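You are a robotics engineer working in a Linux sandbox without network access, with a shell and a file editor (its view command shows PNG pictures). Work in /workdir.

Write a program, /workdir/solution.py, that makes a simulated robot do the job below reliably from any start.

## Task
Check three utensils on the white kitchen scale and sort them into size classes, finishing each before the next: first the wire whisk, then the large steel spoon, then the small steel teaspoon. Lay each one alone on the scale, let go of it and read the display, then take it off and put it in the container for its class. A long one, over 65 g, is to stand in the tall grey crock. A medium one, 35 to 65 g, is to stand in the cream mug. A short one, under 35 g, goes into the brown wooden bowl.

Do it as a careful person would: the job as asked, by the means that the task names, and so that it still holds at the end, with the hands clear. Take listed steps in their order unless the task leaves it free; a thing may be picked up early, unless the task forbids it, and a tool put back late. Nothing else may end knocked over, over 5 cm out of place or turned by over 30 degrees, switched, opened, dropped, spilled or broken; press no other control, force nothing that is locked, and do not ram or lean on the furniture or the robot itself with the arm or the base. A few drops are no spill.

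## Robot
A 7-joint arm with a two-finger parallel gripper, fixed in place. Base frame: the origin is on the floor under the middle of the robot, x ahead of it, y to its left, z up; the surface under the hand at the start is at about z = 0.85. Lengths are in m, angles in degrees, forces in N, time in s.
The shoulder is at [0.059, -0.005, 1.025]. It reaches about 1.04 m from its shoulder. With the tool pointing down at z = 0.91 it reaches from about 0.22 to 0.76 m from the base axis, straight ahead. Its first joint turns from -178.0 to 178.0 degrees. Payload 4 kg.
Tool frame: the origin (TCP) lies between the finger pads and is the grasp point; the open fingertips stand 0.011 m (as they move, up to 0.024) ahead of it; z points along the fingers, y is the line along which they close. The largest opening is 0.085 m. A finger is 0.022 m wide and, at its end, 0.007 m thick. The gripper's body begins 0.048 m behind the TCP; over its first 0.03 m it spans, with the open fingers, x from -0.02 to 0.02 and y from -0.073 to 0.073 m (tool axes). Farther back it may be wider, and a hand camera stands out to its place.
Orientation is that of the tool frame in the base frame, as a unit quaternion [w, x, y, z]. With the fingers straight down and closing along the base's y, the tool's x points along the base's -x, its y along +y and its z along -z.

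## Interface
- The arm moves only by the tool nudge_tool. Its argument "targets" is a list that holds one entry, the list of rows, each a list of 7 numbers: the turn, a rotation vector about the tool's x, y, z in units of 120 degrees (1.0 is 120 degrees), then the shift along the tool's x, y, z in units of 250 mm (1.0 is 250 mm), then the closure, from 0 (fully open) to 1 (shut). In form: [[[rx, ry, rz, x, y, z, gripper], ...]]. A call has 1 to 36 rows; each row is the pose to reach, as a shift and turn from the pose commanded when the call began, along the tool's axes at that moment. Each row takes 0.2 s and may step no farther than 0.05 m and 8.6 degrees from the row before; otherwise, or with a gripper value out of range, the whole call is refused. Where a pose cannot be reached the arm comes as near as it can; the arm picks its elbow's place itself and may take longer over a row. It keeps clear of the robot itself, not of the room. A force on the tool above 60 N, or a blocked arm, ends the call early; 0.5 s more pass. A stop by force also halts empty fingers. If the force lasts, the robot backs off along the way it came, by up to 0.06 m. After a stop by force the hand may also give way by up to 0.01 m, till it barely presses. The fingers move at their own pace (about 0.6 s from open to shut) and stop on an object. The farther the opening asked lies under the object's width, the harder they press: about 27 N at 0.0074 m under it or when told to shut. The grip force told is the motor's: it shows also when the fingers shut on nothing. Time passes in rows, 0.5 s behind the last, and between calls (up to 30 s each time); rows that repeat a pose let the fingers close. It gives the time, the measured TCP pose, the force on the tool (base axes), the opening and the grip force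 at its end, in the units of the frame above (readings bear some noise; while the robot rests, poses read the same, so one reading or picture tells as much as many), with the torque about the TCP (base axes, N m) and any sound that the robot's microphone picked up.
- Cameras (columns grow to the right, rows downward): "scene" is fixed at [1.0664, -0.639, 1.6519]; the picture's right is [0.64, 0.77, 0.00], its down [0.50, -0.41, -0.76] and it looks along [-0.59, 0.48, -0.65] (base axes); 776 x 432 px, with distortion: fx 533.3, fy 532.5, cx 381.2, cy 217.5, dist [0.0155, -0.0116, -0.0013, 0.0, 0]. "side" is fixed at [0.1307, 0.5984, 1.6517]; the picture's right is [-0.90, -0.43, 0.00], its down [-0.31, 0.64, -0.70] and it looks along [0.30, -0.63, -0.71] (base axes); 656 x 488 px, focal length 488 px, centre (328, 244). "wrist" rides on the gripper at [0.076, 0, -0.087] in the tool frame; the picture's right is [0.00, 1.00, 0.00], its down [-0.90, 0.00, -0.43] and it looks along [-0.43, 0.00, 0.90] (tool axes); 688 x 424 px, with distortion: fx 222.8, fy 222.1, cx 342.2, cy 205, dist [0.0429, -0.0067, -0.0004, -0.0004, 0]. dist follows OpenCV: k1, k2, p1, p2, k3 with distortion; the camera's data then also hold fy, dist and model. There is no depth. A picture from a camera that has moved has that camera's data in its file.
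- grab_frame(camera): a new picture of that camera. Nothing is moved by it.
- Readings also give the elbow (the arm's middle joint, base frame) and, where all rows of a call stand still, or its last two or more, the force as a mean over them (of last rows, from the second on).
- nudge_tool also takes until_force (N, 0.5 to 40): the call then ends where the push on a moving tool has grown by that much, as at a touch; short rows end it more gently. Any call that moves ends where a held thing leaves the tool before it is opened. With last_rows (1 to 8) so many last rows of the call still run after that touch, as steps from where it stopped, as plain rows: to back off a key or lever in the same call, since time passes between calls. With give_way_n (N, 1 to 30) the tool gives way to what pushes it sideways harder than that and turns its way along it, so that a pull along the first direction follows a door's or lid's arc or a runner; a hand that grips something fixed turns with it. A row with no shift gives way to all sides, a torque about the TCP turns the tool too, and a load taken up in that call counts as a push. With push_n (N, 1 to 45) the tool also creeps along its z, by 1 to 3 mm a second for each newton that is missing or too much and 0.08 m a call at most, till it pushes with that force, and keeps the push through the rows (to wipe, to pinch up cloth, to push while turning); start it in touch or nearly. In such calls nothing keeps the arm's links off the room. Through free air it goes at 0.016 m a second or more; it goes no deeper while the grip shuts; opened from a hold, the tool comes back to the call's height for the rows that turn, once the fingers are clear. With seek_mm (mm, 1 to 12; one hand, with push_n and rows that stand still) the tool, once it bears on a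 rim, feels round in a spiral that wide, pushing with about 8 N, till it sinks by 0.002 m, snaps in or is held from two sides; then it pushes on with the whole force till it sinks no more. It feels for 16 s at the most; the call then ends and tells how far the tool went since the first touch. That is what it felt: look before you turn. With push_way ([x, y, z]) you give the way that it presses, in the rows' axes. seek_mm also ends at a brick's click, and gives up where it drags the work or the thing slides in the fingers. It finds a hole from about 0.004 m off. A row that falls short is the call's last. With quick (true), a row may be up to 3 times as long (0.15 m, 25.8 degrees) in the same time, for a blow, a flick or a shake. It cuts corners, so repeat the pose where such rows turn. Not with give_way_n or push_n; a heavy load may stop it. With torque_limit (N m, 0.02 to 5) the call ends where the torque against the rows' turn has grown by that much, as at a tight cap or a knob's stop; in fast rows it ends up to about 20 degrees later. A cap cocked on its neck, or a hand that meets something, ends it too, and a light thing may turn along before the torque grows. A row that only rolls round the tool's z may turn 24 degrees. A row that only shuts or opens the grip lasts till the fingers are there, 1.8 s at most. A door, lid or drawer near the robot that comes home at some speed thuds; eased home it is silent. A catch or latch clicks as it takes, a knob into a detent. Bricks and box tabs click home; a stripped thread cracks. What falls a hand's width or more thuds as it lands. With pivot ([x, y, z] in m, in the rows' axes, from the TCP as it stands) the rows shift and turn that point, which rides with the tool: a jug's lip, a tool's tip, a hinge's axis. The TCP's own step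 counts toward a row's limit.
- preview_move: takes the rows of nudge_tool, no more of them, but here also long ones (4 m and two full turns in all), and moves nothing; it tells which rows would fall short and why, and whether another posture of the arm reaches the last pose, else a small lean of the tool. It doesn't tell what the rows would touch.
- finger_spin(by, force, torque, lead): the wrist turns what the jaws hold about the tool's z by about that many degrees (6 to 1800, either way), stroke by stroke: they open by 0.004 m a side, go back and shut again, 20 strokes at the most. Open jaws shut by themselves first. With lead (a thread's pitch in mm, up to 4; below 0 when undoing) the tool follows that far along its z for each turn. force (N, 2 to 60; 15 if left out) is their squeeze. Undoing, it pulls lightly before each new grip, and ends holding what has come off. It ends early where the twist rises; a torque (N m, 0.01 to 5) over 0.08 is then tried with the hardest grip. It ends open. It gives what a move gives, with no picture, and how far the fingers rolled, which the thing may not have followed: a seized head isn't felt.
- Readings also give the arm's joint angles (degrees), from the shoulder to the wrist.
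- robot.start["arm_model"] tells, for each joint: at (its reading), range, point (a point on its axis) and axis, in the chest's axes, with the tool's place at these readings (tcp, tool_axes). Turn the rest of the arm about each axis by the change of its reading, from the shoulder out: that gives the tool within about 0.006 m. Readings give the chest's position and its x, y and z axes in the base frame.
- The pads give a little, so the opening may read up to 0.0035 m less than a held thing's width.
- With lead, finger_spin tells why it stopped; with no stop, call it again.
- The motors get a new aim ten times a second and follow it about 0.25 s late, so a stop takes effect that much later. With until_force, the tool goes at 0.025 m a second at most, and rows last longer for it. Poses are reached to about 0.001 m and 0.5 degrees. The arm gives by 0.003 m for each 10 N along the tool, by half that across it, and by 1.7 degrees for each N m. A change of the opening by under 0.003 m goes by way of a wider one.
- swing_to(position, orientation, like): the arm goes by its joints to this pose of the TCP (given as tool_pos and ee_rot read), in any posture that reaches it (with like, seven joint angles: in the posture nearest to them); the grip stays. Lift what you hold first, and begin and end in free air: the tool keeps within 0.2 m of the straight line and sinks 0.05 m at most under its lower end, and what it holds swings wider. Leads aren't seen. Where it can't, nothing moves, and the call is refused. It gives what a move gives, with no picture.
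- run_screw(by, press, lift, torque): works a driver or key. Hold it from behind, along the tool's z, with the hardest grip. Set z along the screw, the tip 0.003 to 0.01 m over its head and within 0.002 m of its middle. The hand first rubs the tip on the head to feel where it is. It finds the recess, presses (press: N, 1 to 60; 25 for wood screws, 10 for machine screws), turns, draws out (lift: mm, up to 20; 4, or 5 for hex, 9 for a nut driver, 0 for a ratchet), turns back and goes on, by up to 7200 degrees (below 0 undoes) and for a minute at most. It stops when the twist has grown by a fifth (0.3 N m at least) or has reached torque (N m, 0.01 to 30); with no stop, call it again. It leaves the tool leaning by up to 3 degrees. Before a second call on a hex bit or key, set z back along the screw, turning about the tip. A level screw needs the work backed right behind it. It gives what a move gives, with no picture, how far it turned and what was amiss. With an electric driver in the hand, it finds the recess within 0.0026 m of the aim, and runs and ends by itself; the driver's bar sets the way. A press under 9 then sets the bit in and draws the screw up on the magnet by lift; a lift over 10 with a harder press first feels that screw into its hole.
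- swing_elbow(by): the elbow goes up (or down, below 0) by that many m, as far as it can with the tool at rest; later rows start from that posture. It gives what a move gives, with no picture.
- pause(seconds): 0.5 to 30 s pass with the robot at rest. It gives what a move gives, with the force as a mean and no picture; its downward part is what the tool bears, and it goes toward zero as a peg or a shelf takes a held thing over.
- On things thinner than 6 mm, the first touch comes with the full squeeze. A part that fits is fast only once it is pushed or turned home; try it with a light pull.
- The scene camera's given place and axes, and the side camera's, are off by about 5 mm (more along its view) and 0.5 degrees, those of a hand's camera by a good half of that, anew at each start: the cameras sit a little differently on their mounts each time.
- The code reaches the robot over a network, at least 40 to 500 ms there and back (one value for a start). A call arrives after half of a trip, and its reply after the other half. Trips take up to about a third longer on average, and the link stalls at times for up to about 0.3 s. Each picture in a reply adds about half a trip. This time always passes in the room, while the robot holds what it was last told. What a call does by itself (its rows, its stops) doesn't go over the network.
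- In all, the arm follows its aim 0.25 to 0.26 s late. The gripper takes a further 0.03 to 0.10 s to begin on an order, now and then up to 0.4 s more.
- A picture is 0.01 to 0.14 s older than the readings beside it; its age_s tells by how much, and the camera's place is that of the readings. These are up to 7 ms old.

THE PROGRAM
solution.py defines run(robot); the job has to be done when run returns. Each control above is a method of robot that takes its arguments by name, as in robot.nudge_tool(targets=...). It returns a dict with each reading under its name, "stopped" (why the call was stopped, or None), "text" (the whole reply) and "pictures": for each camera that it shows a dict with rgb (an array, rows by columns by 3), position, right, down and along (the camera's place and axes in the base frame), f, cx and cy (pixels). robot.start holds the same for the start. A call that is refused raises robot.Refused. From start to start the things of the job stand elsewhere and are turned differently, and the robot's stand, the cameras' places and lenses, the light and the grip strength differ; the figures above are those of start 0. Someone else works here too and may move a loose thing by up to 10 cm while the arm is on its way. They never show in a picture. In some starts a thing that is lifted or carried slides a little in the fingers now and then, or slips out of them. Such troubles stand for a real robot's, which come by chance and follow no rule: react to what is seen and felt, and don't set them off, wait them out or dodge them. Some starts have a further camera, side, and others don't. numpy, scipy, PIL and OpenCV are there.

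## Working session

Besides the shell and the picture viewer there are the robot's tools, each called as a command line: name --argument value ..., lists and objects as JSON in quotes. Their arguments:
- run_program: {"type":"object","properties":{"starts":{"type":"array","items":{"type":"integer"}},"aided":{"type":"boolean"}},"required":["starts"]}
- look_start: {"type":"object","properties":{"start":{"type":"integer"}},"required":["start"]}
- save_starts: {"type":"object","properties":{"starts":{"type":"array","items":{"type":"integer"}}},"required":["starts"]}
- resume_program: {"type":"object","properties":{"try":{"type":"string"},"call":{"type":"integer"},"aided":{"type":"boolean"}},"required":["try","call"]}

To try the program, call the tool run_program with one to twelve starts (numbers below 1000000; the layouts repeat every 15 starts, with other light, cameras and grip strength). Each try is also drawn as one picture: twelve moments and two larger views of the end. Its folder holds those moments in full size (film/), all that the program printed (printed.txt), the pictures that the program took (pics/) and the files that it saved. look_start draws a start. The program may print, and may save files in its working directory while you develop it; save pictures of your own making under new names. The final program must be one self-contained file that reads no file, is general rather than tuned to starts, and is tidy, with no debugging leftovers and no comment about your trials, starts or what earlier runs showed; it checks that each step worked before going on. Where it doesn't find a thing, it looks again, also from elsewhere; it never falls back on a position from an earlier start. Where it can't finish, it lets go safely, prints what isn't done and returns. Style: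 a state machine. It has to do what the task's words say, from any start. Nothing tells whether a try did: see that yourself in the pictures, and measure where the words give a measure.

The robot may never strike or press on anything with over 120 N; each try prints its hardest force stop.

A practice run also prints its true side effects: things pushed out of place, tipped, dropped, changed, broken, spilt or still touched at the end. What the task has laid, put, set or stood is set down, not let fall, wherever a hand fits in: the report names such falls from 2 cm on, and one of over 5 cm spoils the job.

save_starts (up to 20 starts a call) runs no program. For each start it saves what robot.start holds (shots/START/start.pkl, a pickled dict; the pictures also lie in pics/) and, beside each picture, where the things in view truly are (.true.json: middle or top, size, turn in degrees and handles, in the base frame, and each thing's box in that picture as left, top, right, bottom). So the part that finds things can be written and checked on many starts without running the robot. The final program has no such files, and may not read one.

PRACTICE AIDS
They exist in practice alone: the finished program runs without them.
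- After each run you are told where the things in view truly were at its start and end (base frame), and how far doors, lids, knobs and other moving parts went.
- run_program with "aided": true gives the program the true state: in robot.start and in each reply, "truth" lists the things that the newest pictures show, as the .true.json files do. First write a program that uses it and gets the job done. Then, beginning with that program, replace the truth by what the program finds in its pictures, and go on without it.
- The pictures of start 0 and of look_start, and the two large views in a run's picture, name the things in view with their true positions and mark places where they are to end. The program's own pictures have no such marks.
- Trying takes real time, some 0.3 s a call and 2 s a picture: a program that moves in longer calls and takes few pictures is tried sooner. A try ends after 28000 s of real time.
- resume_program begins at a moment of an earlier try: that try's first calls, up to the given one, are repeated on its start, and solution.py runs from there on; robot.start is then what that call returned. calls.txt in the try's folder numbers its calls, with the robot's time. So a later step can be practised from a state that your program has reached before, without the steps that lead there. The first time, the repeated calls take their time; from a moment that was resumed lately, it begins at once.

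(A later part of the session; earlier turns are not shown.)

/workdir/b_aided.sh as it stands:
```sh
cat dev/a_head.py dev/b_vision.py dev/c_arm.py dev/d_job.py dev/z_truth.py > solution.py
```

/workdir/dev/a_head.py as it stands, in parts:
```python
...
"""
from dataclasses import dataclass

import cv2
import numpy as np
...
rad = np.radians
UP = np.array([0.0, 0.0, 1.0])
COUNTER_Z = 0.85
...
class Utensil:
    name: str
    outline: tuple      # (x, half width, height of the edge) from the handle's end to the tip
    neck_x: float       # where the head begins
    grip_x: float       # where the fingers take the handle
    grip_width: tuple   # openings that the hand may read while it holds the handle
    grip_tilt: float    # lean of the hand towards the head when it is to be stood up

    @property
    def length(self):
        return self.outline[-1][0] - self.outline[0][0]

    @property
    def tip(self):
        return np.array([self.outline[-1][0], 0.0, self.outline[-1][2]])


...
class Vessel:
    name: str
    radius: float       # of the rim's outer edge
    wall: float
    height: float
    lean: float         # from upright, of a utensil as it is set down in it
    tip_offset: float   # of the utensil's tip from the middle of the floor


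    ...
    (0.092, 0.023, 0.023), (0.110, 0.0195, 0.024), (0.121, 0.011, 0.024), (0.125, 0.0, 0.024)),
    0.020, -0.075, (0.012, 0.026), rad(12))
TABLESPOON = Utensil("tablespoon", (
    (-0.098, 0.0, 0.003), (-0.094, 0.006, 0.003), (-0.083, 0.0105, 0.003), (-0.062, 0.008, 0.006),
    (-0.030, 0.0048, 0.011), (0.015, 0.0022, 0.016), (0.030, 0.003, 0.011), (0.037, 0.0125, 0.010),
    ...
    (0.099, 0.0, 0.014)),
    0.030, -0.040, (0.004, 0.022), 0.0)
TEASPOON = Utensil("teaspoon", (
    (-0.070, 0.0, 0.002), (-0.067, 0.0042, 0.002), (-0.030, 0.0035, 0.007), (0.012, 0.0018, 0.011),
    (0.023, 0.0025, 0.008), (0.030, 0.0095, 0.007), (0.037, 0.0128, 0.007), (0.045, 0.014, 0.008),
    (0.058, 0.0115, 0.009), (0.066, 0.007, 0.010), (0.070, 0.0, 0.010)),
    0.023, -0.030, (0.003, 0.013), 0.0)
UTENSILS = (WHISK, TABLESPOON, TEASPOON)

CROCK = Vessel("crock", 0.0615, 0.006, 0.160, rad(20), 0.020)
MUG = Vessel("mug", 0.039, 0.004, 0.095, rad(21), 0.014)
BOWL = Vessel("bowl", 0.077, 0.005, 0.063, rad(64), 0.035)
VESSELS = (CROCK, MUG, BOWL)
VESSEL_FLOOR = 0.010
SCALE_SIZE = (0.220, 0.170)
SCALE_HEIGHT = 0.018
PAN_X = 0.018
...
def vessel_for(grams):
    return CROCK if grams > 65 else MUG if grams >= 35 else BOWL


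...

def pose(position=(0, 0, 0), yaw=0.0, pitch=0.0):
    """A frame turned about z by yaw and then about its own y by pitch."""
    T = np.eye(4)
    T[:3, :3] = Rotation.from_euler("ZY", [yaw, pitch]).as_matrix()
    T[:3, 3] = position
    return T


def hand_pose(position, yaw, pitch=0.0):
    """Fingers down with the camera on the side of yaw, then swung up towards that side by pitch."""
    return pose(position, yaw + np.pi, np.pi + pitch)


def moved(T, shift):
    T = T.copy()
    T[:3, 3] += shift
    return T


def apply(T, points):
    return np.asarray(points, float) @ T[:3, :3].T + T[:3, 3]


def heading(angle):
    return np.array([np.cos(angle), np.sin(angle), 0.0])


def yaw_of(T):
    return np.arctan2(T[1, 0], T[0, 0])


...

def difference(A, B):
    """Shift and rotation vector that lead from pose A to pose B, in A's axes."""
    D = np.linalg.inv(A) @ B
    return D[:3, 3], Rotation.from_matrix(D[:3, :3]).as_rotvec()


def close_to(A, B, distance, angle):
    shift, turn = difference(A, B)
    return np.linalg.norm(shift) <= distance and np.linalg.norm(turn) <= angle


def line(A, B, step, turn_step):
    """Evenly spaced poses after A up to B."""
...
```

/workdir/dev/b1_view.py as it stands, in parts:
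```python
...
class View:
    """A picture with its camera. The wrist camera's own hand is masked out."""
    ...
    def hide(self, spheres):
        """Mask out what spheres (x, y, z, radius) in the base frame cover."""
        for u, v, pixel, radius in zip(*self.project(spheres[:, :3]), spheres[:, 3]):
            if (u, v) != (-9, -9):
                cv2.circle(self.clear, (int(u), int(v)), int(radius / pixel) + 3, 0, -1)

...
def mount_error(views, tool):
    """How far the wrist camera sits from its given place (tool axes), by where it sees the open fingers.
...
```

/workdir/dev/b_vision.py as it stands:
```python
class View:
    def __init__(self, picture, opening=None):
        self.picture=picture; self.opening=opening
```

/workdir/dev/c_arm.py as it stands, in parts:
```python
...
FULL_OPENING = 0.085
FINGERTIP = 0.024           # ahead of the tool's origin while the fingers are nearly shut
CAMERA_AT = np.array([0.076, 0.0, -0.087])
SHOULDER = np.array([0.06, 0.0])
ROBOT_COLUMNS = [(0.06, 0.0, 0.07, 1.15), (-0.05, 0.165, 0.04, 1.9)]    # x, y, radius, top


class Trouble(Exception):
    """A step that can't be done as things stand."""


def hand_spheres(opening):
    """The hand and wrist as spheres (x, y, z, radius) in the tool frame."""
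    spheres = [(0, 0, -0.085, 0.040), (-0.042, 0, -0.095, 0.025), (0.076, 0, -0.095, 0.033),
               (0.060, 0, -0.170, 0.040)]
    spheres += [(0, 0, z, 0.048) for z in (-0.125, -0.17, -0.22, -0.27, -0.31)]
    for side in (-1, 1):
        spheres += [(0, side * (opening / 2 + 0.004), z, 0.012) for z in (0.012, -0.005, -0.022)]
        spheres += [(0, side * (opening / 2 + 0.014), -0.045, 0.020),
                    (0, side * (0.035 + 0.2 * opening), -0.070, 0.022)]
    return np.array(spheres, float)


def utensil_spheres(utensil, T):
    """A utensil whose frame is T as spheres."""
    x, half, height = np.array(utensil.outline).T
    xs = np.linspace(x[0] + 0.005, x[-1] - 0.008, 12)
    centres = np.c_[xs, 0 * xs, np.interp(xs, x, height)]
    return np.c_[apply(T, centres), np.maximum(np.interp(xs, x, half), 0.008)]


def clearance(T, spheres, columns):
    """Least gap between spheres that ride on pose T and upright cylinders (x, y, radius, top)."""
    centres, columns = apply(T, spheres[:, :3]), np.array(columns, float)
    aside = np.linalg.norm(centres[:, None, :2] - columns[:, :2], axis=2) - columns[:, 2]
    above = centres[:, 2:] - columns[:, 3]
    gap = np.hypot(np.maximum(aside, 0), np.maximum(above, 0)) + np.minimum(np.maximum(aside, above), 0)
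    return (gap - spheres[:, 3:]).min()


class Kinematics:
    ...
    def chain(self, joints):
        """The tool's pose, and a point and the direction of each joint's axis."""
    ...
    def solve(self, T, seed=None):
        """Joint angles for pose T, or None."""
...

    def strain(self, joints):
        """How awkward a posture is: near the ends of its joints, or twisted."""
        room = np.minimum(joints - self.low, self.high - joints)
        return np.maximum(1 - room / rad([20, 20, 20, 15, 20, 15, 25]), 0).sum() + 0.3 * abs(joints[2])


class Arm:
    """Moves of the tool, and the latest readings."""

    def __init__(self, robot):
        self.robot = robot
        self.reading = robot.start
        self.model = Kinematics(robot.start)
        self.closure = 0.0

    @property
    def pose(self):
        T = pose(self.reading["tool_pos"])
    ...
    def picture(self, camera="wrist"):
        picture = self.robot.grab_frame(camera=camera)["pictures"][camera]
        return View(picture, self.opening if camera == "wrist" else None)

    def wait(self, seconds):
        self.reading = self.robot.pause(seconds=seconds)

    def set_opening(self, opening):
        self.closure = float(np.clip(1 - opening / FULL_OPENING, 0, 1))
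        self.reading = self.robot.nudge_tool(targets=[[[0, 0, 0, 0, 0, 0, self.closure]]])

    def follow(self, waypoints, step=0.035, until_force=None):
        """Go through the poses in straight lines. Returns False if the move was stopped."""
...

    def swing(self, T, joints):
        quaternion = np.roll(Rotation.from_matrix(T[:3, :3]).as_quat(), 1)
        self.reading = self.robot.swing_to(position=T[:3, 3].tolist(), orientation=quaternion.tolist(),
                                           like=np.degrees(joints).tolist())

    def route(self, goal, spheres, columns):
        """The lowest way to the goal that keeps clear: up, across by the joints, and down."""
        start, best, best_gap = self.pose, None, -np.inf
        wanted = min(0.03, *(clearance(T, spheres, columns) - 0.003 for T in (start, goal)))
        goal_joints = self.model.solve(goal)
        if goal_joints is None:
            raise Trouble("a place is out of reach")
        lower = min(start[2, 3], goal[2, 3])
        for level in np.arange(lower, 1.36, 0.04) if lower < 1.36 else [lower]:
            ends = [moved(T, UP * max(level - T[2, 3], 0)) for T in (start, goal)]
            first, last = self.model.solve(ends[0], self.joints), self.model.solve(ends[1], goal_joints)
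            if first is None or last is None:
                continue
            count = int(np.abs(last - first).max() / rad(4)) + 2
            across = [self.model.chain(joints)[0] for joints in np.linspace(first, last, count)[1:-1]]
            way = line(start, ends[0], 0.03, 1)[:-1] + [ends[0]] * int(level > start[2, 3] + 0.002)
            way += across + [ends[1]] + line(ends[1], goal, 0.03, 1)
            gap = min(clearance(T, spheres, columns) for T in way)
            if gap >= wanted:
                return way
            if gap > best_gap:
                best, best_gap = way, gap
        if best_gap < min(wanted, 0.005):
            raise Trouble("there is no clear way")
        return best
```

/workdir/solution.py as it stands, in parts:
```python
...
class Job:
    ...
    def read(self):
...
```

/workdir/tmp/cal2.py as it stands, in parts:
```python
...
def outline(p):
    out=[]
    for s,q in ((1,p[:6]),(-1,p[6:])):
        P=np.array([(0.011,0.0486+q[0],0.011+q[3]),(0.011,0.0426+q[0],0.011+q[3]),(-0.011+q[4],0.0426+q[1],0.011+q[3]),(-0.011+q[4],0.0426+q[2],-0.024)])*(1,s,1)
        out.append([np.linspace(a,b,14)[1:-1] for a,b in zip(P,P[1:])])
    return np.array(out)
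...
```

```bash
cd /workdir; python3 - <<'E'
s=open('dev/a_head.py').read()
s=s.replace('''    grip_width: tuple   # openings that the hand may read while it holds the handle
''','''    grip_width: float   # of the handle there
''').replace("(0.012, 0.026), rad(12)","0.020, rad(12)").replace("(0.004, 0.022), 0.0","0.014, 0.0").replace("(0.003, 0.013), 0.0","0.008, 0.0")
s=s.replace('''    @property
    def length(self):
        return self.outline[-1][0] - self.outline[0][0]

''','''    def height_at(self, x):
        xs, _, heights = np.array(self.outline).T
        return np.interp(x, xs, heights)

''')
s=s.replace('BOWL = Vessel("bowl", 0.077, 0.005, 0.063, rad(64), 0.035)','BOWL = Vessel("bowl", 0.077, 0.005, 0.063, rad(56), 0.026)')
s=s.replace('''def pose(position=(0, 0, 0), yaw=0.0, pitch=0.0):
    """A frame turned about z by yaw and then about its own y by pitch."""
    T = np.eye(4)
    T[:3, :3] = Rotation.from_euler("ZY", [yaw, pitch]).as_matrix()''','''def pose(position=(0, 0, 0), yaw=0.0, pitch=0.0, roll=0.0):
    """A frame turned about z by yaw, then about its own y by pitch and its own x by roll."""
    T = np.eye(4)
    T[:3, :3] = Rotation.from_euler("ZYX", [yaw, pitch, roll]).as_matrix()''')
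s=s.replace('''def hand_pose(position, yaw, pitch=0.0):''','''def hand_pose(position, yaw, pitch=0.0, roll=0.0):''').replace("np.pi + pitch)","np.pi + pitch, roll)")
s=s.replace('''def difference(A, B):''','''def apart(A, B):
    """The level distance between two poses."""
    return np.linalg.norm((A - B)[:2, 3])


def difference(A, B):''')
open('dev/a_head.py','w').write(s)

s=open('dev/c_arm.py').read()
a=s.index('    def strain(self'); b=s.index('class Arm:')
s=s[:a]+'''    def follows(self, poses, first, last):
        """Whether the poses lead from the first posture to the last one without a strain."""
        joints = first
        for T in poses:
            joints = self.solve(T, joints)
            if joints is None or self.strain(joints) > max(self.strain(first), self.strain(last)) + 0.3:
                return False
        return np.abs(joints - last).max() < rad(45)

    def strain(self, joints):
        """How awkward a posture is: near the ends of its joints, stretched or twisted."""
        room = np.minimum(joints - self.low, self.high - joints)
        stretch = max(1 - joints[3] / rad(45), 0)
        return np.maximum(1 - room / rad([20, 20, 20, 15, 20, 15, 25]), 0).sum() + 2 * stretch + 0.3 * abs(joints[2])

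    def effort(self, poses):
        """The worst strain in a run of nearby poses; infinite if one is out of reach."""
        joints, worst = None, 0.0
        for T in poses:
            joints = self.solve(T, joints)
            if joints is None:
                return np.inf
            worst = max(worst, self.strain(joints) + 0.05 * joints[6] ** 2)
        return worst


'''+s[b:]
a=s.index('    def route(self')
s=s[:a]+'''    def ways(self, goal):
        """Ways up, across and down to the goal, the lowest first; straight across where the arm can."""
        start, goal_joints = self.pose, self.model.solve(goal)
        lower = min(start[2, 3], goal[2, 3])
        for level in np.arange(lower, max(lower, 1.32) + 0.01, 0.04) if goal_joints is not None else ():
            rise, fall = (moved(T, UP * max(level - T[2, 3], 0)) for T in (start, goal))
            first, last = self.model.solve(rise, self.joints), self.model.solve(fall, goal_joints)
            if first is None or last is None:
                continue
            count = int(max(np.abs(last - first).max() / rad(4), np.linalg.norm((fall - rise)[:3, 3]) / 0.03)) + 2
            curved = [self.model.chain(joints)[0] for joints in np.linspace(first, last, count)[1:]]
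            straight = [moved(T, point - T[:3, 3])
                        for T, point in zip(curved, np.linspace(rise[:3, 3], fall[:3, 3], count)[1:])]
            up = line(start, rise, 0.03, 1) if level > start[2, 3] + 0.002 else []
            down = line(fall, goal, 0.03, 1) if level > goal[2, 3] + 0.002 else []
            if self.model.follows(straight, first, last):
                yield up + straight + down
            yield up + curved + down

    def route(self, goal, spheres, columns):
        """The first way to the goal on which the spheres keep well clear of the columns, else the clearest."""
        wanted = min(0.035, *(clearance([T], spheres, columns) - 0.003 for T in (self.pose, goal)))
        best, best_gap = None, min(wanted, 0.005)
        for way in self.ways(goal):
            gap = clearance(way, spheres, columns)
            if gap >= wanted:
                return way
            if gap > best_gap:
                best, best_gap = way, gap
        if best is None:
            raise Trouble("there is no clear way for the arm")
        return best


'''
s=s.replace('''def clearance(T, spheres, columns):
    """Least gap between spheres that ride on pose T and upright cylinders (x, y, radius, top)."""
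    centres, columns = apply(T, spheres[:, :3]), np.array(columns, float)
''','''def clearance(poses, spheres, columns):
    """Least gap between spheres that ride on the poses and upright cylinders (x, y, radius, top)."""
    centres, columns = np.vstack([apply(T, spheres[:, :3]) for T in poses]), np.array(columns, float)
''').replace("return (gap - spheres[:, 3:]).min()","return (gap.min(axis=1) - np.tile(spheres[:, 3], len(poses))).min()")
s=s.replace('''class Trouble(Exception):
    """A step that can't be done as things stand."""
''','''class Trouble(Exception):
    """A step did not work out."""


def cheapest(options, further_cost, what):
    """Of (cost, option) pairs, the option whose cost and further cost add up to the least."""
    best, least = None, np.inf
    for cost, option in sorted(options, key=lambda pair: pair[0]):
        if cost >= least:
            break
        cost += further_cost(option)
        if cost < least:
            best, least = option, cost
    if best is None:
        raise Trouble(f"{what} is out of reach")
    return best, least
''')
s=s.replace('''        self.closure = 0.0

''','''        self.closure = 0.0
        self.mount = np.zeros(3)

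''').replace('''        return View(picture, self.opening if camera == "wrist" else None)
''','''        view = View(picture, self.opening if camera == "wrist" else None)
        if camera == "wrist":
            view.position += self.pose[:3, :3] @ self.mount
        view.hide(np.array([(x, y, z, radius) for x, y, radius, top in ROBOT_COLUMNS
                            for z in np.arange(0.76, min(top, 1.3), 0.03)]))
        return view
''').replace('''    def set_opening(self, opening):
        self.closure = float(np.clip(1 - opening / FULL_OPENING, 0, 1))
''','''    def aim_fingers(self, opening):
        """The fingers go to this opening during the next move."""
        self.closure = float(np.clip(1 - opening / FULL_OPENING, 0, 1))

    def set_opening(self, opening):
        self.aim_fingers(opening)
''').replace("ROBOT_COLUMNS = [(0.06, 0.0, 0.07, 1.15), (-0.05, 0.165, 0.04, 1.9)]    # x, y, radius, top","ROBOT_COLUMNS = [(0.06, 0.0, 0.06, 1.15), (-0.05, 0.165, 0.04, 1.9)]    # x, y, radius, top")
open('dev/c_arm.py','w').write(s)
E
cat > dev/d_job.py <<'E'
# ---------------------------------------------------------------- what stands where, and how to get at it

LIFT = 0.06
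HOVER = 0.035
FINGER_GAP = 0.009          # between the handle and each finger as they come down
COUNTER = (0.0, 0.0, 3.0, COUNTER_Z)


def azimuth_of(point):
    return np.arctan2(*(point[:2] - SHOULDER)[::-1])


def camera_at(position, yaw, pitch):
    """The hand's pose that puts its camera at a position."""
    T = hand_pose((0, 0, 0), yaw, pitch)
    return moved(T, position - apply(T, CAMERA_AT))


def crowding(gap, wanted):
    return np.inf if gap < -0.004 else 60 * max(wanted - gap, 0)


class Workplace:
    """The known things, and the hand's poses for working among them."""

    def __init__(self, model):
        self.model = model
        self.scale = None
        self.vessels = {}
        self.handles = []       # columns around the handles that stick out of vessels

    def columns(self, but=None):
        columns = ROBOT_COLUMNS + self.handles
        for vessel, T in self.vessels.items():
            if vessel is not but:
                columns.append((*T[:2, 3], vessel.radius + vessel.handle, COUNTER_Z + vessel.height))
        if self.scale is not None and but is not self.scale:
            columns += [(*apply(self.scale, (x, y, 0))[:2], 0.032, COUNTER_Z + SCALE_HEIGHT)
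                        for x in (-0.08, -0.04, 0, 0.04, 0.08) for y in (-0.055, 0, 0.055)]
        return columns

    def floor_under(self, T):
        """The height of what bears a utensil with its middle at T."""
        local = apply(np.linalg.inv(self.scale), T[:3, 3])
        return COUNTER_Z + SCALE_HEIGHT * bool((np.abs(local[:2]) < np.array(SCALE_SIZE) / 2).all())

    def viewpoint(self, target, distance, yaw, spheres, slant=rad(10)):
        """A pose from which the wrist camera sees the target above the fingers, with about this yaw."""
        options = []
        for turn in rad(np.arange(-180, 180, 30)):
            for more in rad([0, 12, 24, 36]):
                position = target + distance * (np.cos(slant + more) * UP - np.sin(slant + more) * heading(yaw + turn))
                options.append((0.4 * abs(turn) + 1.5 * more, camera_at(position, yaw + turn, slant + more + rad(10))))
        columns = self.columns() + [COUNTER]
        return cheapest(options, lambda T: self.model.effort([T]) + crowding(clearance([T], spheres, columns), 0.04),
                        "a place to look from")[0]

    def grasp(self, utensil, lying, to_stand):
        """The hand's pose on the handle, and its cost. To stand the utensil up, the camera is at the handle's end."""
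        opening = utensil.grip_width + 2 * FINGER_GAP
        sides = (np.pi,) if to_stand else (np.pi, 0.0)
        pitches = rad([0, -12]) - utensil.grip_tilt if to_stand else rad([0, 12, -12, 24, -24, 36, -36])
        options = []
        for side, pitch, roll, shift in product(sides, pitches, rad([0, 9, -9, 18, -18, 27, -27]), (0, 0.02)):
            rise = 0.0095 * np.sin(abs(pitch)) + (opening / 2 + 0.006) * np.sin(abs(roll))
            bite = utensil.height_at(utensil.grip_x + shift) - (opening / 2 + 0.006) * np.sin(abs(roll))
            T = lying @ hand_pose((utensil.grip_x + shift, 0, rise), side, pitch, roll) @ pose((0, 0, -FINGERTIP))
            cost = 1.5 * abs(pitch - pitches[0]) + 4 * abs(roll) + 20 * shift + 400 * max(0.004 - bite, 0)
            options.append((cost, T))
        hand = hand_spheres(opening)
        columns = self.columns(but=self.scale if lying[2, 3] > COUNTER_Z + 0.01 else None)
        body, ground = hand[hand[:, 2] < -0.03], [(0, 0, 3.0, lying[2, 3])]

        def further_cost(T):
            gap = clearance([T, moved(T, UP * HOVER)], hand, columns)
            return (self.model.effort([T, moved(T, UP * LIFT)]) + crowding(max(gap, -0.004), 0.015)
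                    + crowding(clearance([T], body, columns + ground), 0.015))
        return cheapest(options, further_cost, f"the {utensil.name}")

    def laying_place(self, utensil, held, hand_now):
        """The utensil's pose on the pan: corner to corner, such that it can be taken again for standing up."""
        def further_cost(place):
            T = place @ np.linalg.inv(held)
            try:
                retake = self.grasp(utensil, place, to_stand=True)[1]
            except Trouble:
                return np.inf
            gap = clearance([T], hand_spheres(0.04), self.columns(but=self.scale))
            return retake + self.model.effort([T, moved(T, UP * LIFT)]) + crowding(gap, 0.03)

        places = [self.scale @ pose((PAN_X, 0, SCALE_HEIGHT), turn) for turn in rad([45, 135, -45, -135])]
        options = [(0.1 * np.linalg.norm(difference(hand_now @ held, place)[1]), place) for place in places]
        return cheapest(options, further_cost, "the scale")[0]

    def standing_place(self, utensil, held, vessel):
        """The utensil's pose in the vessel: head down, and leaning away from the hand and the other vessels."""
        middle = self.vessels[vessel][:3, 3]
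        options = []
        for turn in rad(np.arange(-120, 121, 15)):
            direction = azimuth_of(middle) + turn
            T = pose((0, 0, 0), direction + np.pi, np.pi / 2 - vessel.lean)
            T = moved(T, middle + UP * VESSEL_FLOOR - vessel.tip_offset * heading(direction) - apply(T, utensil.tip))
            top = pose(middle + 0.1 * heading(direction))
            room = min(apart(top, place) for other, place in self.vessels.items() if other is not vessel)
            options.append((0.5 * abs(turn) + 8 * max(0.2 - room, 0), T))
        columns = self.columns(but=vessel) + [COUNTER]

        def further_cost(T):
            poses = self.way_in(T, held, vessel)
            poses.append(poses[-1] @ pose((0, 0, -0.06)))
            return self.model.effort(poses) + crowding(clearance(poses, hand_spheres(0.035), columns), 0.04)
        return cheapest(options, further_cost, f"the {vessel.name}")[0]

    @staticmethod
    def way_in(standing, held, vessel):
        """The hand's poses with the tip above the vessel, level with the middle of its rim, and on its floor."""
        final = standing @ np.linalg.inv(held)
        entry = moved(final, UP * (vessel.height - VESSEL_FLOOR) - vessel.tip_offset * heading(yaw_of(standing)))
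        return [moved(entry, UP * 0.04), entry, final]

    def note_standing(self, utensil, standing):
        """Keep the hand off a handle that has come to lean on the rim."""
        length = utensil.outline[-1][0] - utensil.outline[0][0]
        tip, outward = apply(standing, utensil.tip), -heading(yaw_of(standing))
        for share in (0.7, 1.0):
            self.handles.append((*(tip + 0.45 * share * length * outward)[:2], 0.04, tip[2] - share * length * standing[2, 0] + 0.01))


# ---------------------------------------------------------------- the job

# Rounds of views over the counter: the camera's height and reach, and (azimuth, pitch) in degrees.
SURVEYS = (
    (1.36, 0.42, ((-38, 12), (-38, 42), (5, 42), (5, 12), (48, 12), (48, 42))),
    (1.28, 0.46, ((70, 15), (70, 45), (28, 45), (28, 15), (-15, 15), (-15, 45), (-58, 45), (-58, 15))),
)
SETBACKS = 14               # allowed for each utensil


class Job:
    """A state machine: each state is a method that does one step, checks it and returns the next state."""

    def __init__(self, robot):
        self.arm = Arm(robot)
        self.place = Workplace(self.arm.model)
        self.todo = list(UTENSILS)
        self.overview = []      # the views of the latest survey
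        self.surveys = 0
        self.begin_utensil()

    def begin_utensil(self):
        self.guesses = []       # poses at which the utensil may lie, the likeliest first
        self.lying = None       # its pose, once seen from close by
        self.held = None        # its pose in the tool frame while it is in the hand
        self.zero = None        # the empty scale's reading
        self.vessel = None      # where it belongs, once weighed
        self.empty_vessel = None
        self.setbacks = 0

    @property
    def utensil(self):
        return self.todo[0]

    def run(self):
        state = self.survey
        while state is not None:
            try:
                state = state()
            except (Trouble, self.arm.robot.Refused) as trouble:
                print(f"{self.utensil.name}: {trouble}")
                self.setbacks += 1
                state = self.recover if self.setbacks <= SETBACKS else self.give_up

    # ------------------------------------------------ moves and checks that the states share

    def spheres(self):
        spheres = hand_spheres(self.arm.opening)
        return spheres if self.held is None else np.vstack([spheres, utensil_spheres(self.utensil, self.held)])

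    def check_grip(self):
        width = self.utensil.grip_width
        if self.held is not None and not (0.35 * width < self.arm.opening < width + 0.007
                                          and self.arm.reading["finger_force"] > 8):
            raise Trouble("the handle is not in the fingers")

    def move(self, waypoints, step=0.035):
        arrived = self.arm.follow(waypoints, step)
        self.check_grip()
        if not arrived:
            raise Trouble("a move was stopped")

    def go(self, goal):
        self.move(self.arm.route(goal, self.spheres(), self.place.columns() + [COUNTER]))

    def feel(self, goal, beyond, force, via=()):
        """Go slowly to the goal and on below it until something is touched. Returns the height over the goal, or None."""
        self.arm.follow([*via, goal, moved(goal, -UP * beyond)], 0.003, until_force=force)
        self.check_grip()
        return self.arm.pose[2, 3] - goal[2, 3] if self.arm.reading["stopped"] else None

    def rise(self, height):
        self.move([moved(self.arm.pose, UP * height)], 0.015)

    def let_go(self, opening):
        self.held = None
        self.arm.set_opening(opening)

    def picture(self):
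        view = self.arm.picture()
        if self.held is not None:
            view.hide(utensil_spheres(self.utensil, self.arm.pose @ self.held))
        return view

    def look(self, target, distance, yaw, slant=rad(10)):
        goal = self.place.viewpoint(target, distance, yaw, self.spheres(), slant)
        if self.held is None:
            self.arm.aim_fingers(FULL_OPENING)
        self.go(goal)
        return self.picture()

    def look_at_scale(self):
        """Update the scale's pose and return its reading, once two looks in a row agree."""
        readings = []
        for distance, turn in ((0.22, 0), (0.20, 0), (0.34, 30), (0.20, -30), (0.18, 60), (0.20, -60)):
            view = self.look(apply(self.place.scale, (-0.02, 0, SCALE_HEIGHT)), distance, yaw_of(self.place.scale) + rad(turn))
            scale = find_scale([view], near=self.place.scale)
            if scale is not None:
                self.place.scale = scale
                readings.append(read_display(view, scale))
                if readings[-1] is not None and readings[-2:] == [readings[-1]] * 2:
                    return readings[-1]
        self.overview = []
        raise Trouble("the scale's display could not be read")

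    def look_at_vessel(self):
        """Update the vessel's pose and return the view of it."""
        vessel = self.vessel
        for distance, turn in ((0.27, 0), (0.36, 40), (0.36, -40)):
            rim = self.place.vessels[vessel][:3, 3] + UP * vessel.height
            view = self.look(rim, distance, azimuth_of(rim) + rad(turn), slant=rad(16))
            found = find_vessel([view], vessel, near=self.place.vessels[vessel])
            if found is not None:
                self.place.vessels[vessel] = found
                return view
        self.overview = []
        raise Trouble(f"the {vessel.name} is not where it was")

    def vessel_from_afar(self):
        return find_vessel([self.arm.picture("scene")], self.vessel, near=self.place.vessels[self.vessel])

    # ------------------------------------------------ states

    def survey(self):
        """Look over the whole counter for the scale and the vessels."""
        height, reach, directions = SURVEYS[self.surveys % len(SURVEYS)]
        self.surveys += 1
        self.overview, views = [], []
        self.arm.set_opening(FULL_OPENING)
        for azimuth, pitch in rad(directions):
            goal = camera_at(np.r_[SHOULDER, height] + reach * heading(azimuth), azimuth, pitch)
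            if not views and self.arm.pose[2, 3] > 1.17:
                self.arm.swing(goal)
            else:
                self.go(goal)
            views.append((self.picture(), self.arm.pose))
        if self.surveys == 1:
            self.arm.mount = mount_error([view for view, _ in views], views[0][1])
            for view, tool in views:
                view.position += tool[:3, :3] @ self.arm.mount
        views = [view for view, _ in views]
        scale = find_scale(views)
        self.place.scale = self.place.scale if scale is None else scale
        for vessel in VESSELS:
            found = find_vessel(views, vessel)
            if found is not None:
                self.place.vessels[vessel] = found
        if self.place.scale is None or len(self.place.vessels) < len(VESSELS):
            raise Trouble("the scale and the vessels were not all seen")
        self.overview = views
        return self.choose

    def choose(self):
        """Pick out the places where the survey may show the utensil."""
        self.guesses = likely_utensils(self.overview, self.utensil, self.place.floor_under)
        return self.check_scale if self.zero is None else self.locate

    def check_scale(self):
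        self.zero = self.look_at_scale()
        return self.locate

    def locate(self):
        """Find the utensil from close by."""
        while self.guesses:
            guess = self.guesses.pop(0)
            for distance in (0.25, 0.36, 0.25):
                try:
                    yaw = yaw_of(self.place.grasp(self.utensil, guess, self.vessel is not None)[0]) + np.pi
                except Trouble:
                    yaw = azimuth_of(guess[:3, 3])
                view = self.look(guess[:3, 3], distance, yaw)
                found = find_utensil(view, self.utensil, self.place.floor_under, near=guess)
                if found is not None and apart(found, guess) < 0.03 and distance < 0.3:
                    self.lying = found
                    return self.pick
                if found is None and distance > 0.3:
                    break
                guess = guess if found is None else found
        self.overview = []
        raise Trouble("it was not found")

    def pick(self):
        """Take the utensil by its handle: to be weighed, or to be stood up once its vessel is known."""
        utensil = self.utensil
        self.guesses = [self.lying]
        try:
            grasp, _ = self.place.grasp(utensil, self.lying, self.vessel is not None)
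        except Trouble:
            self.vessel = None
            grasp, _ = self.place.grasp(utensil, self.lying, False)
        self.arm.aim_fingers(utensil.grip_width + 2 * FINGER_GAP)
        self.go(moved(grasp, UP * HOVER))
        if not still_lying(self.picture(), utensil, self.lying):
            raise Trouble("it has been moved")
        self.move([moved(grasp, UP * 0.022)])
        height = self.feel(grasp, 0.022, 3)
        if height is None or abs(height) > 0.021:
            raise Trouble("the fingers did not come down beside the handle")
        self.rise(0.0015)
        self.held = np.linalg.inv(moved(grasp, UP * 0.0015)) @ self.lying
        self.arm.set_opening(0)
        self.check_grip()
        self.rise(LIFT)
        return self.lay if self.vessel is None else self.stow

    def lay(self):
        """Set the utensil down on the pan and let go."""
        place = self.place.laying_place(self.utensil, self.held, self.arm.pose)
        goal = place @ np.linalg.inv(self.held)
        self.go(moved(goal, UP * 0.045))
        self.move([moved(goal, UP * 0.02)], 0.015)
        height = self.feel(goal, 0.008, 2)
        if height is not None and height > 0.006:
            height = self.feel(goal, 0.008, 5)
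        if height is None:
            self.zero = None
            raise Trouble("the pan was not felt")
        self.let_go(self.utensil.grip_width + 2 * FINGER_GAP)
        self.guesses = [place]
        self.rise(0.04)
        return self.weigh

    def weigh(self):
        """Read the display, and see that the utensil lies on the middle of the pan."""
        grams = self.look_at_scale() - self.zero
        found = find_utensil(self.picture(), self.utensil, self.place.floor_under, near=self.guesses[0])
        if grams < 5 or found is not None and apart(found, self.place.scale @ pose((PAN_X, 0, 0))) > 0.03:
            raise Trouble("it does not lie well on the pan")
        self.vessel = vessel_for(grams)
        print(f"{self.utensil.name}: {grams} g, for the {self.vessel.name}")
        return self.inspect

    def inspect(self):
        """See where exactly the vessel stands, and how it looks without the utensil."""
        view = self.look_at_vessel()
        self.empty_vessel = inside_of(view, self.vessel, self.place.vessels[self.vessel])
        self.seen_from_afar = self.vessel_from_afar()
        return self.locate

    def stow(self):
        """Lower the utensil into its vessel until its tip bears on the floor, and let go."""
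        utensil, vessel = self.utensil, self.vessel
        for doubts in range(3):
            standing = self.place.standing_place(utensil, self.held, vessel)
            above, entry, final = self.place.way_in(standing, self.held, vessel)
            self.go(above)
            before, now = self.seen_from_afar, self.vessel_from_afar()
            if before is None or now is None or apart(before, now) < 0.012:
                depth = self.feel(final, 0.007 + 0.012 * doubts, 1.5, via=[entry])
                if depth is not None and depth < 0.02 + 0.008 * doubts:
                    break
                self.move([entry, above], 0.01)
            self.look_at_vessel()
            self.seen_from_afar = None
        else:
            raise Trouble(f"it does not go into the {vessel.name}")
        self.let_go(utensil.grip_width + 0.018)
        self.place.note_standing(utensil, standing)
        self.move([self.arm.pose @ pose((0, 0, -0.06))], 0.015)
        self.guesses = [pose(self.place.vessels[vessel][:3, 3])]
        self.rise(0.08)
        return self.confirm

    def confirm(self):
        """See that the utensil is in its vessel."""
        view = self.look_at_vessel()
        if not has_changed(self.empty_vessel, inside_of(view, self.vessel, self.place.vessels[self.vessel])):
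            return self.locate
        print(f"{self.utensil.name}: in the {self.vessel.name}")
        self.todo.pop(0)
        self.begin_utensil()
        return self.choose if self.todo else None

    def recover(self):
        """Set down what the fingers may still hold, and look again."""
        if self.held is not None:
            lost = self.arm.pose @ self.held
            self.guesses = [pose((*lost[:2, 3], self.place.floor_under(lost)), yaw_of(lost))]
            self.put_down()
            if self.vessel is not None and apart(lost, self.place.vessels[self.vessel]) < 0.12:
                return self.confirm
        self.withdraw()
        return self.locate if self.overview and self.guesses else self.survey

    def put_down(self):
        self.arm.wait(1.0)
        if self.arm.opening > 0.0015:
            here = self.arm.pose
            self.arm.follow([moved(here, UP * (COUNTER_Z - here[2, 3]))], 0.004, until_force=2)
        self.let_go(0.04)

    def withdraw(self):
        self.arm.follow([moved(self.arm.pose, UP * np.clip(COUNTER_Z + 0.1 - self.arm.pose[2, 3], 0, 0.1))], 0.015)

    def give_up(self):
        if self.held is not None:
            self.put_down()
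        self.withdraw()
        print("Not done: " + ", ".join(utensil.name for utensil in self.todo))


def run(robot):
    Job(robot).run()
E
python3 - <<'E'
s=open('/workdir/dev/a_head.py').read()
s=s.replace("from dataclasses import dataclass\n","from dataclasses import dataclass\nfrom itertools import product\n")
s=s.replace("    height: float\n","    height: float\n    handle: float       # how far it stands out\n").replace("0.160, rad(20)","0.160, 0.0, rad(20)").replace("0.095, rad(21)","0.095, 0.035, rad(21)").replace("0.063, rad(56)","0.063, 0.0, rad(56)")
open('/workdir/dev/a_head.py','w').write(s)
s=open('/workdir/dev/c_arm.py').read()
s=s.replace('''    def swing(self, T, joints):
''','''    def swing(self, T):
        """Go by the joints into the model's own posture for a pose."""
''').replace("like=np.degrees(joints).tolist())","like=np.degrees(self.model.solve(T)).tolist())")
open('/workdir/dev/c_arm.py','w').write(s)
E
cat > dev/y_log.py <<'E'

import pickle,time,traceback,sys,builtins
LOG=open('log.txt','w')
def log(*a): builtins.print(*a,file=LOG,flush=True)
def print(*a): log('PRINT',*a); builtins.print(*a)
META=[]; LAST={}; JOB=[]
def _caller():
    f=sys._getframe(2); n=[]
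    while f and f.f_code.co_name!='run':
        n.append(f.f_code.co_name); f=f.f_back
    return '/'.join(x for x in n[::-1] if x not in('picture','look','wrapped','_picture'))
_pic=Arm.picture
def _picture(self,camera='wrist'):
    robot=self.robot; got={}
    class R:
        def grab_frame(s,camera): got['r']=robot.grab_frame(camera=camera); return got['r']
    self.robot=R()
    try: v=_pic(self,camera)
    finally: self.robot=robot
    r=got['r']; p=dict(r['pictures'][camera]); tr={t['name']:t for t in r.get('truth',[])}; v.truth=tr; job=JOB[0]
    k=len(META); v.index=k; cv2.imwrite(f'v{k:03d}.png',p.pop('rgb')[:,:,::-1]); tag=_caller()
    META.append(dict(p,tag=tag,cam=camera,truth=tr,opening=self.opening,tool=self.pose,utensil=job.utensil.name,held=job.held,t=self.reading['t'],lying=job.lying,scale=job.place.scale,vessels={a.name:b for a,b in job.place.vessels.items()},vessel=job.vessel and job.vessel.name)); pickle.dump(META,open('meta.pkl','wb'))
    log('  pic',k,tag,camera)
    for n,t in tr.items():
        if 'centre' not in t: continue
        c=np.array(t['centre'])
        if n in LAST and np.linalg.norm(c-LAST[n])>0.004: log('   MOVED',n,LAST[n],c,t['yaw'],t['tilt'])
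        LAST[n]=c
    return v
Arm.picture=_picture
_follow=Arm.follow
def _f(self,w,step=0.035,until_force=None):
    ok=_follow(self,w,step,until_force); r=self.reading
    log('  mv',_caller(),r['t'],np.round(r['tool_pos'],4),r['ft_force'],r['grip_width'],r['finger_force'],np.round(r['joint angles']).astype(int),'' if ok else 'dz %.4f '%(self.pose-w[-1])[2,3]+(r['stopped'] or 'SHORT '+r['text'][-200:])[:150 if not until_force else 40])
    return ok
Arm.follow=_f
def _wrap(name):
    f=getattr(Job,name)
    def wrapped(self):
        log('==',name,self.todo[0].name,'cpu %.1f'%time.process_time()); return f(self)
    setattr(Job,name,wrapped)
for _n in 'survey choose check_scale locate pick lay weigh inspect stow confirm recover give_up'.split(): _wrap(_n)
def run(robot):
    try:
        JOB.append(Job(robot)); JOB[0].run(); log('END',JOB[0].arm.reading['t'])
    except Exception:
        log(traceback.format_exc()); print('CRASH')
E
cat > dev/z_truth.py <<'E'

NAMES={'crock':'utensil crock','mug':'mug','bowl':'wooden bowl'}
def _true(views,n):
    for v in views[::-1]:
        t=v.truth.get(n)
        if t:
            c=np.array(t['centre']); y=rad(t['yaw'])
            if n=='mug': c=c-0.019*heading(y)
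            if n=='kitchen scale': y+=np.pi/2
            if n in('whisk','tablespoon','teaspoon'):
                return None if t['tilt']>20 else pose(np.r_[c[:2],0.868 if t['foot_top_z'][0]>0.86 else 0.85],y)
            return pose(np.r_[c[:2],0.85],y if n=='kitchen scale' else 0)
def find_scale(views,near=None): return _true(views,'kitchen scale')
def find_vessel(views,vessel,near=None): return _true(views,NAMES[vessel.name])
def likely_utensils(views,u,floor): T=_true(views,u.name); return [] if T is None else [T]
def find_utensil(view,u,floor,near): return _true([view],u.name)
def still_lying(view,u,T):
    X=_true([view],u.name); return X is not None and close_to(X,T,0.008,rad(6))
def read_display(view,scale):
    return sum(g for n,g in(('whisk',75),('tablespoon',46),('teaspoon',24)) if (T:=_true([view],n)) is not None and T[2,3]>0.86)
def inside_of(view,vessel,T): return [n for n in('whisk','tablespoon','teaspoon') if n in view.truth and view.truth[n]['tilt']>15 and np.linalg.norm(view.truth[n]['centre'][:2]-T[:2,3])<0.07]
def has_changed(a,b): return a!=b
E
echo 'cd /workdir/dev; cat a_head.py b1_view.py c_arm.py d_job.py y_log.py z_truth.py > ../solution.py' > b_aided.sh; sh b_aided.sh; python3 -c "import ast;ast.parse(open('solution.py').read())"
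```

```text
(no output)
```

run_program --starts '[17,19,25]' --aided true

```text
start 17: the program ran to its end; ended at 367 s after 164 calls; force stops 0; side effects: none; picture: runs/008_start17/film.png
truly, at the start (base frame, m): whisk middle [0.706, 0.013, 0.873], turned 131.0 degrees; kitchen scale pan top [0.482, 0.18, 0.868], turned -45.0 degrees; utensil crock middle [0.478, 0.639, 0.93], turned 179.0 degrees; tablespoon middle [0.248, 0.119, 0.859], turned 140.0 degrees; mug middle [0.701, 0.289, 0.897], turned -45.0 degrees; teaspoon middle [0.305, 0.251, 0.857], turned -37.0 degrees; wooden bowl middle [0.229, 0.513, 0.882], turned -94.0 degrees
truly, at the end (base frame, m): whisk middle [0.491, 0.648, 0.97], turned -127.0 degrees; kitchen scale pan top [0.482, 0.18, 0.868], turned -45.0 degrees; utensil crock middle [0.478, 0.639, 0.93], turned 179.0 degrees; tablespoon middle [0.716, 0.314, 0.934], turned -154.0 degrees; mug middle [0.701, 0.289, 0.897], turned -45.0 degrees; teaspoon middle [0.239, 0.545, 0.895], turned -109.0 degrees; wooden bowl middle [0.229, 0.514, 0.882], turned -95.0 degrees; kitchen scale middle [0.469, 0.168, 0.859], turned -45.0 degrees
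truly, parts that move: kitchen scale tare button slides from 0 (shut) to 2 (open) mm: -0 at the start, -0 to -0 on the way, -0 at the end; left hot plate heat dial turns from 210 (shut) to 0 (open) degrees: 210 at the start, 210 to 210 on the way, 210 at the end; right hot plate heat dial turns from 210 (shut) to 0 (open) degrees: 210 at the start, 210 to 210 on the way, 210 at the end; dial turns from 0 (shut) to 355 (open) degrees: 0 at the start, 0 to 0 on the way, 0 at the end
whisk: 75 g, for the crock
whisk: in the crock
tablespoon: 46 g, for the mug
tablespoon: in the mug
teaspoon: it has been moved
teaspoon: 24 g, for the bowl
teaspoon: in the bowl

start 19: the program ran to its end; ended at 610 s after 246 calls; force stops 0; side effects: none; picture: runs/008_start19/film.png
truly, at the start (base frame, m): whisk middle [0.74, -0.188, 0.873], turned 15.0 degrees; kitchen scale pan top [0.6, 0.062, 0.868], turned -45.0 degrees; utensil crock middle [0.679, 0.243, 0.93], turned 116.0 degrees; tablespoon middle [0.341, 0.088, 0.859], turned -123.0 degrees; mug middle [0.819, 0.171, 0.897], turned -45.0 degrees; teaspoon middle [0.192, 0.17, 0.857], turned 128.0 degrees; wooden bowl middle [0.565, 0.575, 0.882], turned -16.0 degrees; kitchen scale tare button middle [0.566, -0.051, 0.869], slid to -0.0 (shut 0.0, open 0.002); kitchen scale middle [0.588, 0.049, 0.859], turned -45.0 degrees
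truly, at the end (base frame, m): whisk middle [0.688, 0.255, 0.969], turned -118.0 degrees; kitchen scale pan top [0.6, 0.062, 0.868], turned -45.0 degrees; utensil crock middle [0.679, 0.243, 0.93], turned 116.0 degrees; tablespoon middle [0.819, 0.211, 0.934], turned -120.0 degrees; mug middle [0.819, 0.171, 0.897], turned -45.0 degrees; teaspoon middle [0.587, 0.601, 0.895], turned -129.0 degrees; wooden bowl middle [0.566, 0.576, 0.882], turned -15.0 degrees; cereal tin lid middle [0.774, 0.633, 0.989], turned -39.0 degrees; strawberry middle [0.286, 0.71, 0.912], turned 151.0 degrees; strawberry middle [0.278, 0.697, 0.891], turned -162.0 degrees; cereal tin middle [0.774, 0.633, 0.92], turned -39.0 degrees; strawberry middle [0.281, 0.737, 0.891], turned 57.0 degrees; strawberry middle [0.24, 0.696, 0.889], turned -109.0 degrees; cereal bowl middle [0.254, 0.721, 0.893], turned -45.0 degrees; strawberry middle [0.259, 0.721, 0.882], turned -176.0 degrees; strawberry middle [0.235, 0.729, 0.909], turned -21.0 degrees
truly, parts that move: kitchen scale tare button slides from 0 (shut) to 2 (open) mm: -0 at the start, -0 to -0 on the way, -0 at the end; dial turns from 0 (shut) to 355 (open) degrees: 0 at the start, 0 to 0 on the way, 0 at the end; left hot plate heat dial turns from 210 (shut) to 0 (open) degrees: 210 at the start, 210 to 210 on the way, 210 at the end
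whisk: 75 g, for the crock
whisk: in the crock
tablespoon: 46 g, for the mug
tablespoon: in the mug
teaspoon: 24 g, for the bowl
teaspoon: there is no clear way for the arm
teaspoon: there is no clear way for the arm
teaspoon: there is no clear way for the arm
teaspoon: there is no clear way for the arm
teaspoon: there is no clear way for the arm
teaspoon: the handle is not in the fingers
teaspoon: in the bowl

start 25: the program ran to its end; ended at 403 s after 180 calls; force stops 0; side effects: none; picture: runs/008_start25/film.png
truly, at the start (base frame, m): whisk middle [0.27, -0.032, 0.872], turned 15.0 degrees; kitchen scale pan top [0.418, 0.143, 0.868], turned -90.0 degrees; utensil crock middle [0.688, 0.317, 0.93], turned -154.0 degrees; tablespoon middle [0.246, 0.537, 0.859], turned -147.0 degrees; mug middle [0.763, 0.138, 0.897], turned -8.0 degrees; teaspoon middle [0.373, 0.347, 0.857], turned 63.0 degrees; wooden bowl middle [0.483, 0.549, 0.882], turned 56.0 degrees; kitchen scale middle [0.4, 0.143, 0.859], turned -90.0 degrees; kitchen scale tare button middle [0.314, 0.088, 0.869], slid to -0.0 (shut 0.0, open 0.002)
truly, at the end (base frame, m): whisk middle [0.702, 0.322, 0.97], turned -157.0 degrees; kitchen scale pan top [0.418, 0.143, 0.868], turned -90.0 degrees; utensil crock middle [0.688, 0.317, 0.93], turned -154.0 degrees; tablespoon middle [0.775, 0.144, 0.934], turned -168.0 degrees; mug middle [0.763, 0.138, 0.897], turned -8.0 degrees; teaspoon middle [0.504, 0.576, 0.895], turned -128.0 degrees; wooden bowl middle [0.483, 0.549, 0.881], turned 56.0 degrees; kitchen scale middle [0.4, 0.143, 0.859], turned -90.0 degrees; kitchen scale tare button middle [0.314, 0.088, 0.869], slid to -0.0 (shut 0.0, open 0.002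)
truly, parts that move: kitchen scale tare button slides from 0 (shut) to 2 (open) mm: -0 at the start, -0 to -0 on the way, -0 at the end; left hot plate heat dial turns from 210 (shut) to 0 (open) degrees: 210 at the start, 210 to 210 on the way, 210 at the end
whisk: 75 g, for the crock
whisk: in the crock
tablespoon: 46 g, for the mug
tablespoon: in the mug
teaspoon: the handle is not in the fingers
teaspoon: 24 g, for the bowl
teaspoon: the handle is not in the fingers
teaspoon: in the bowl
```

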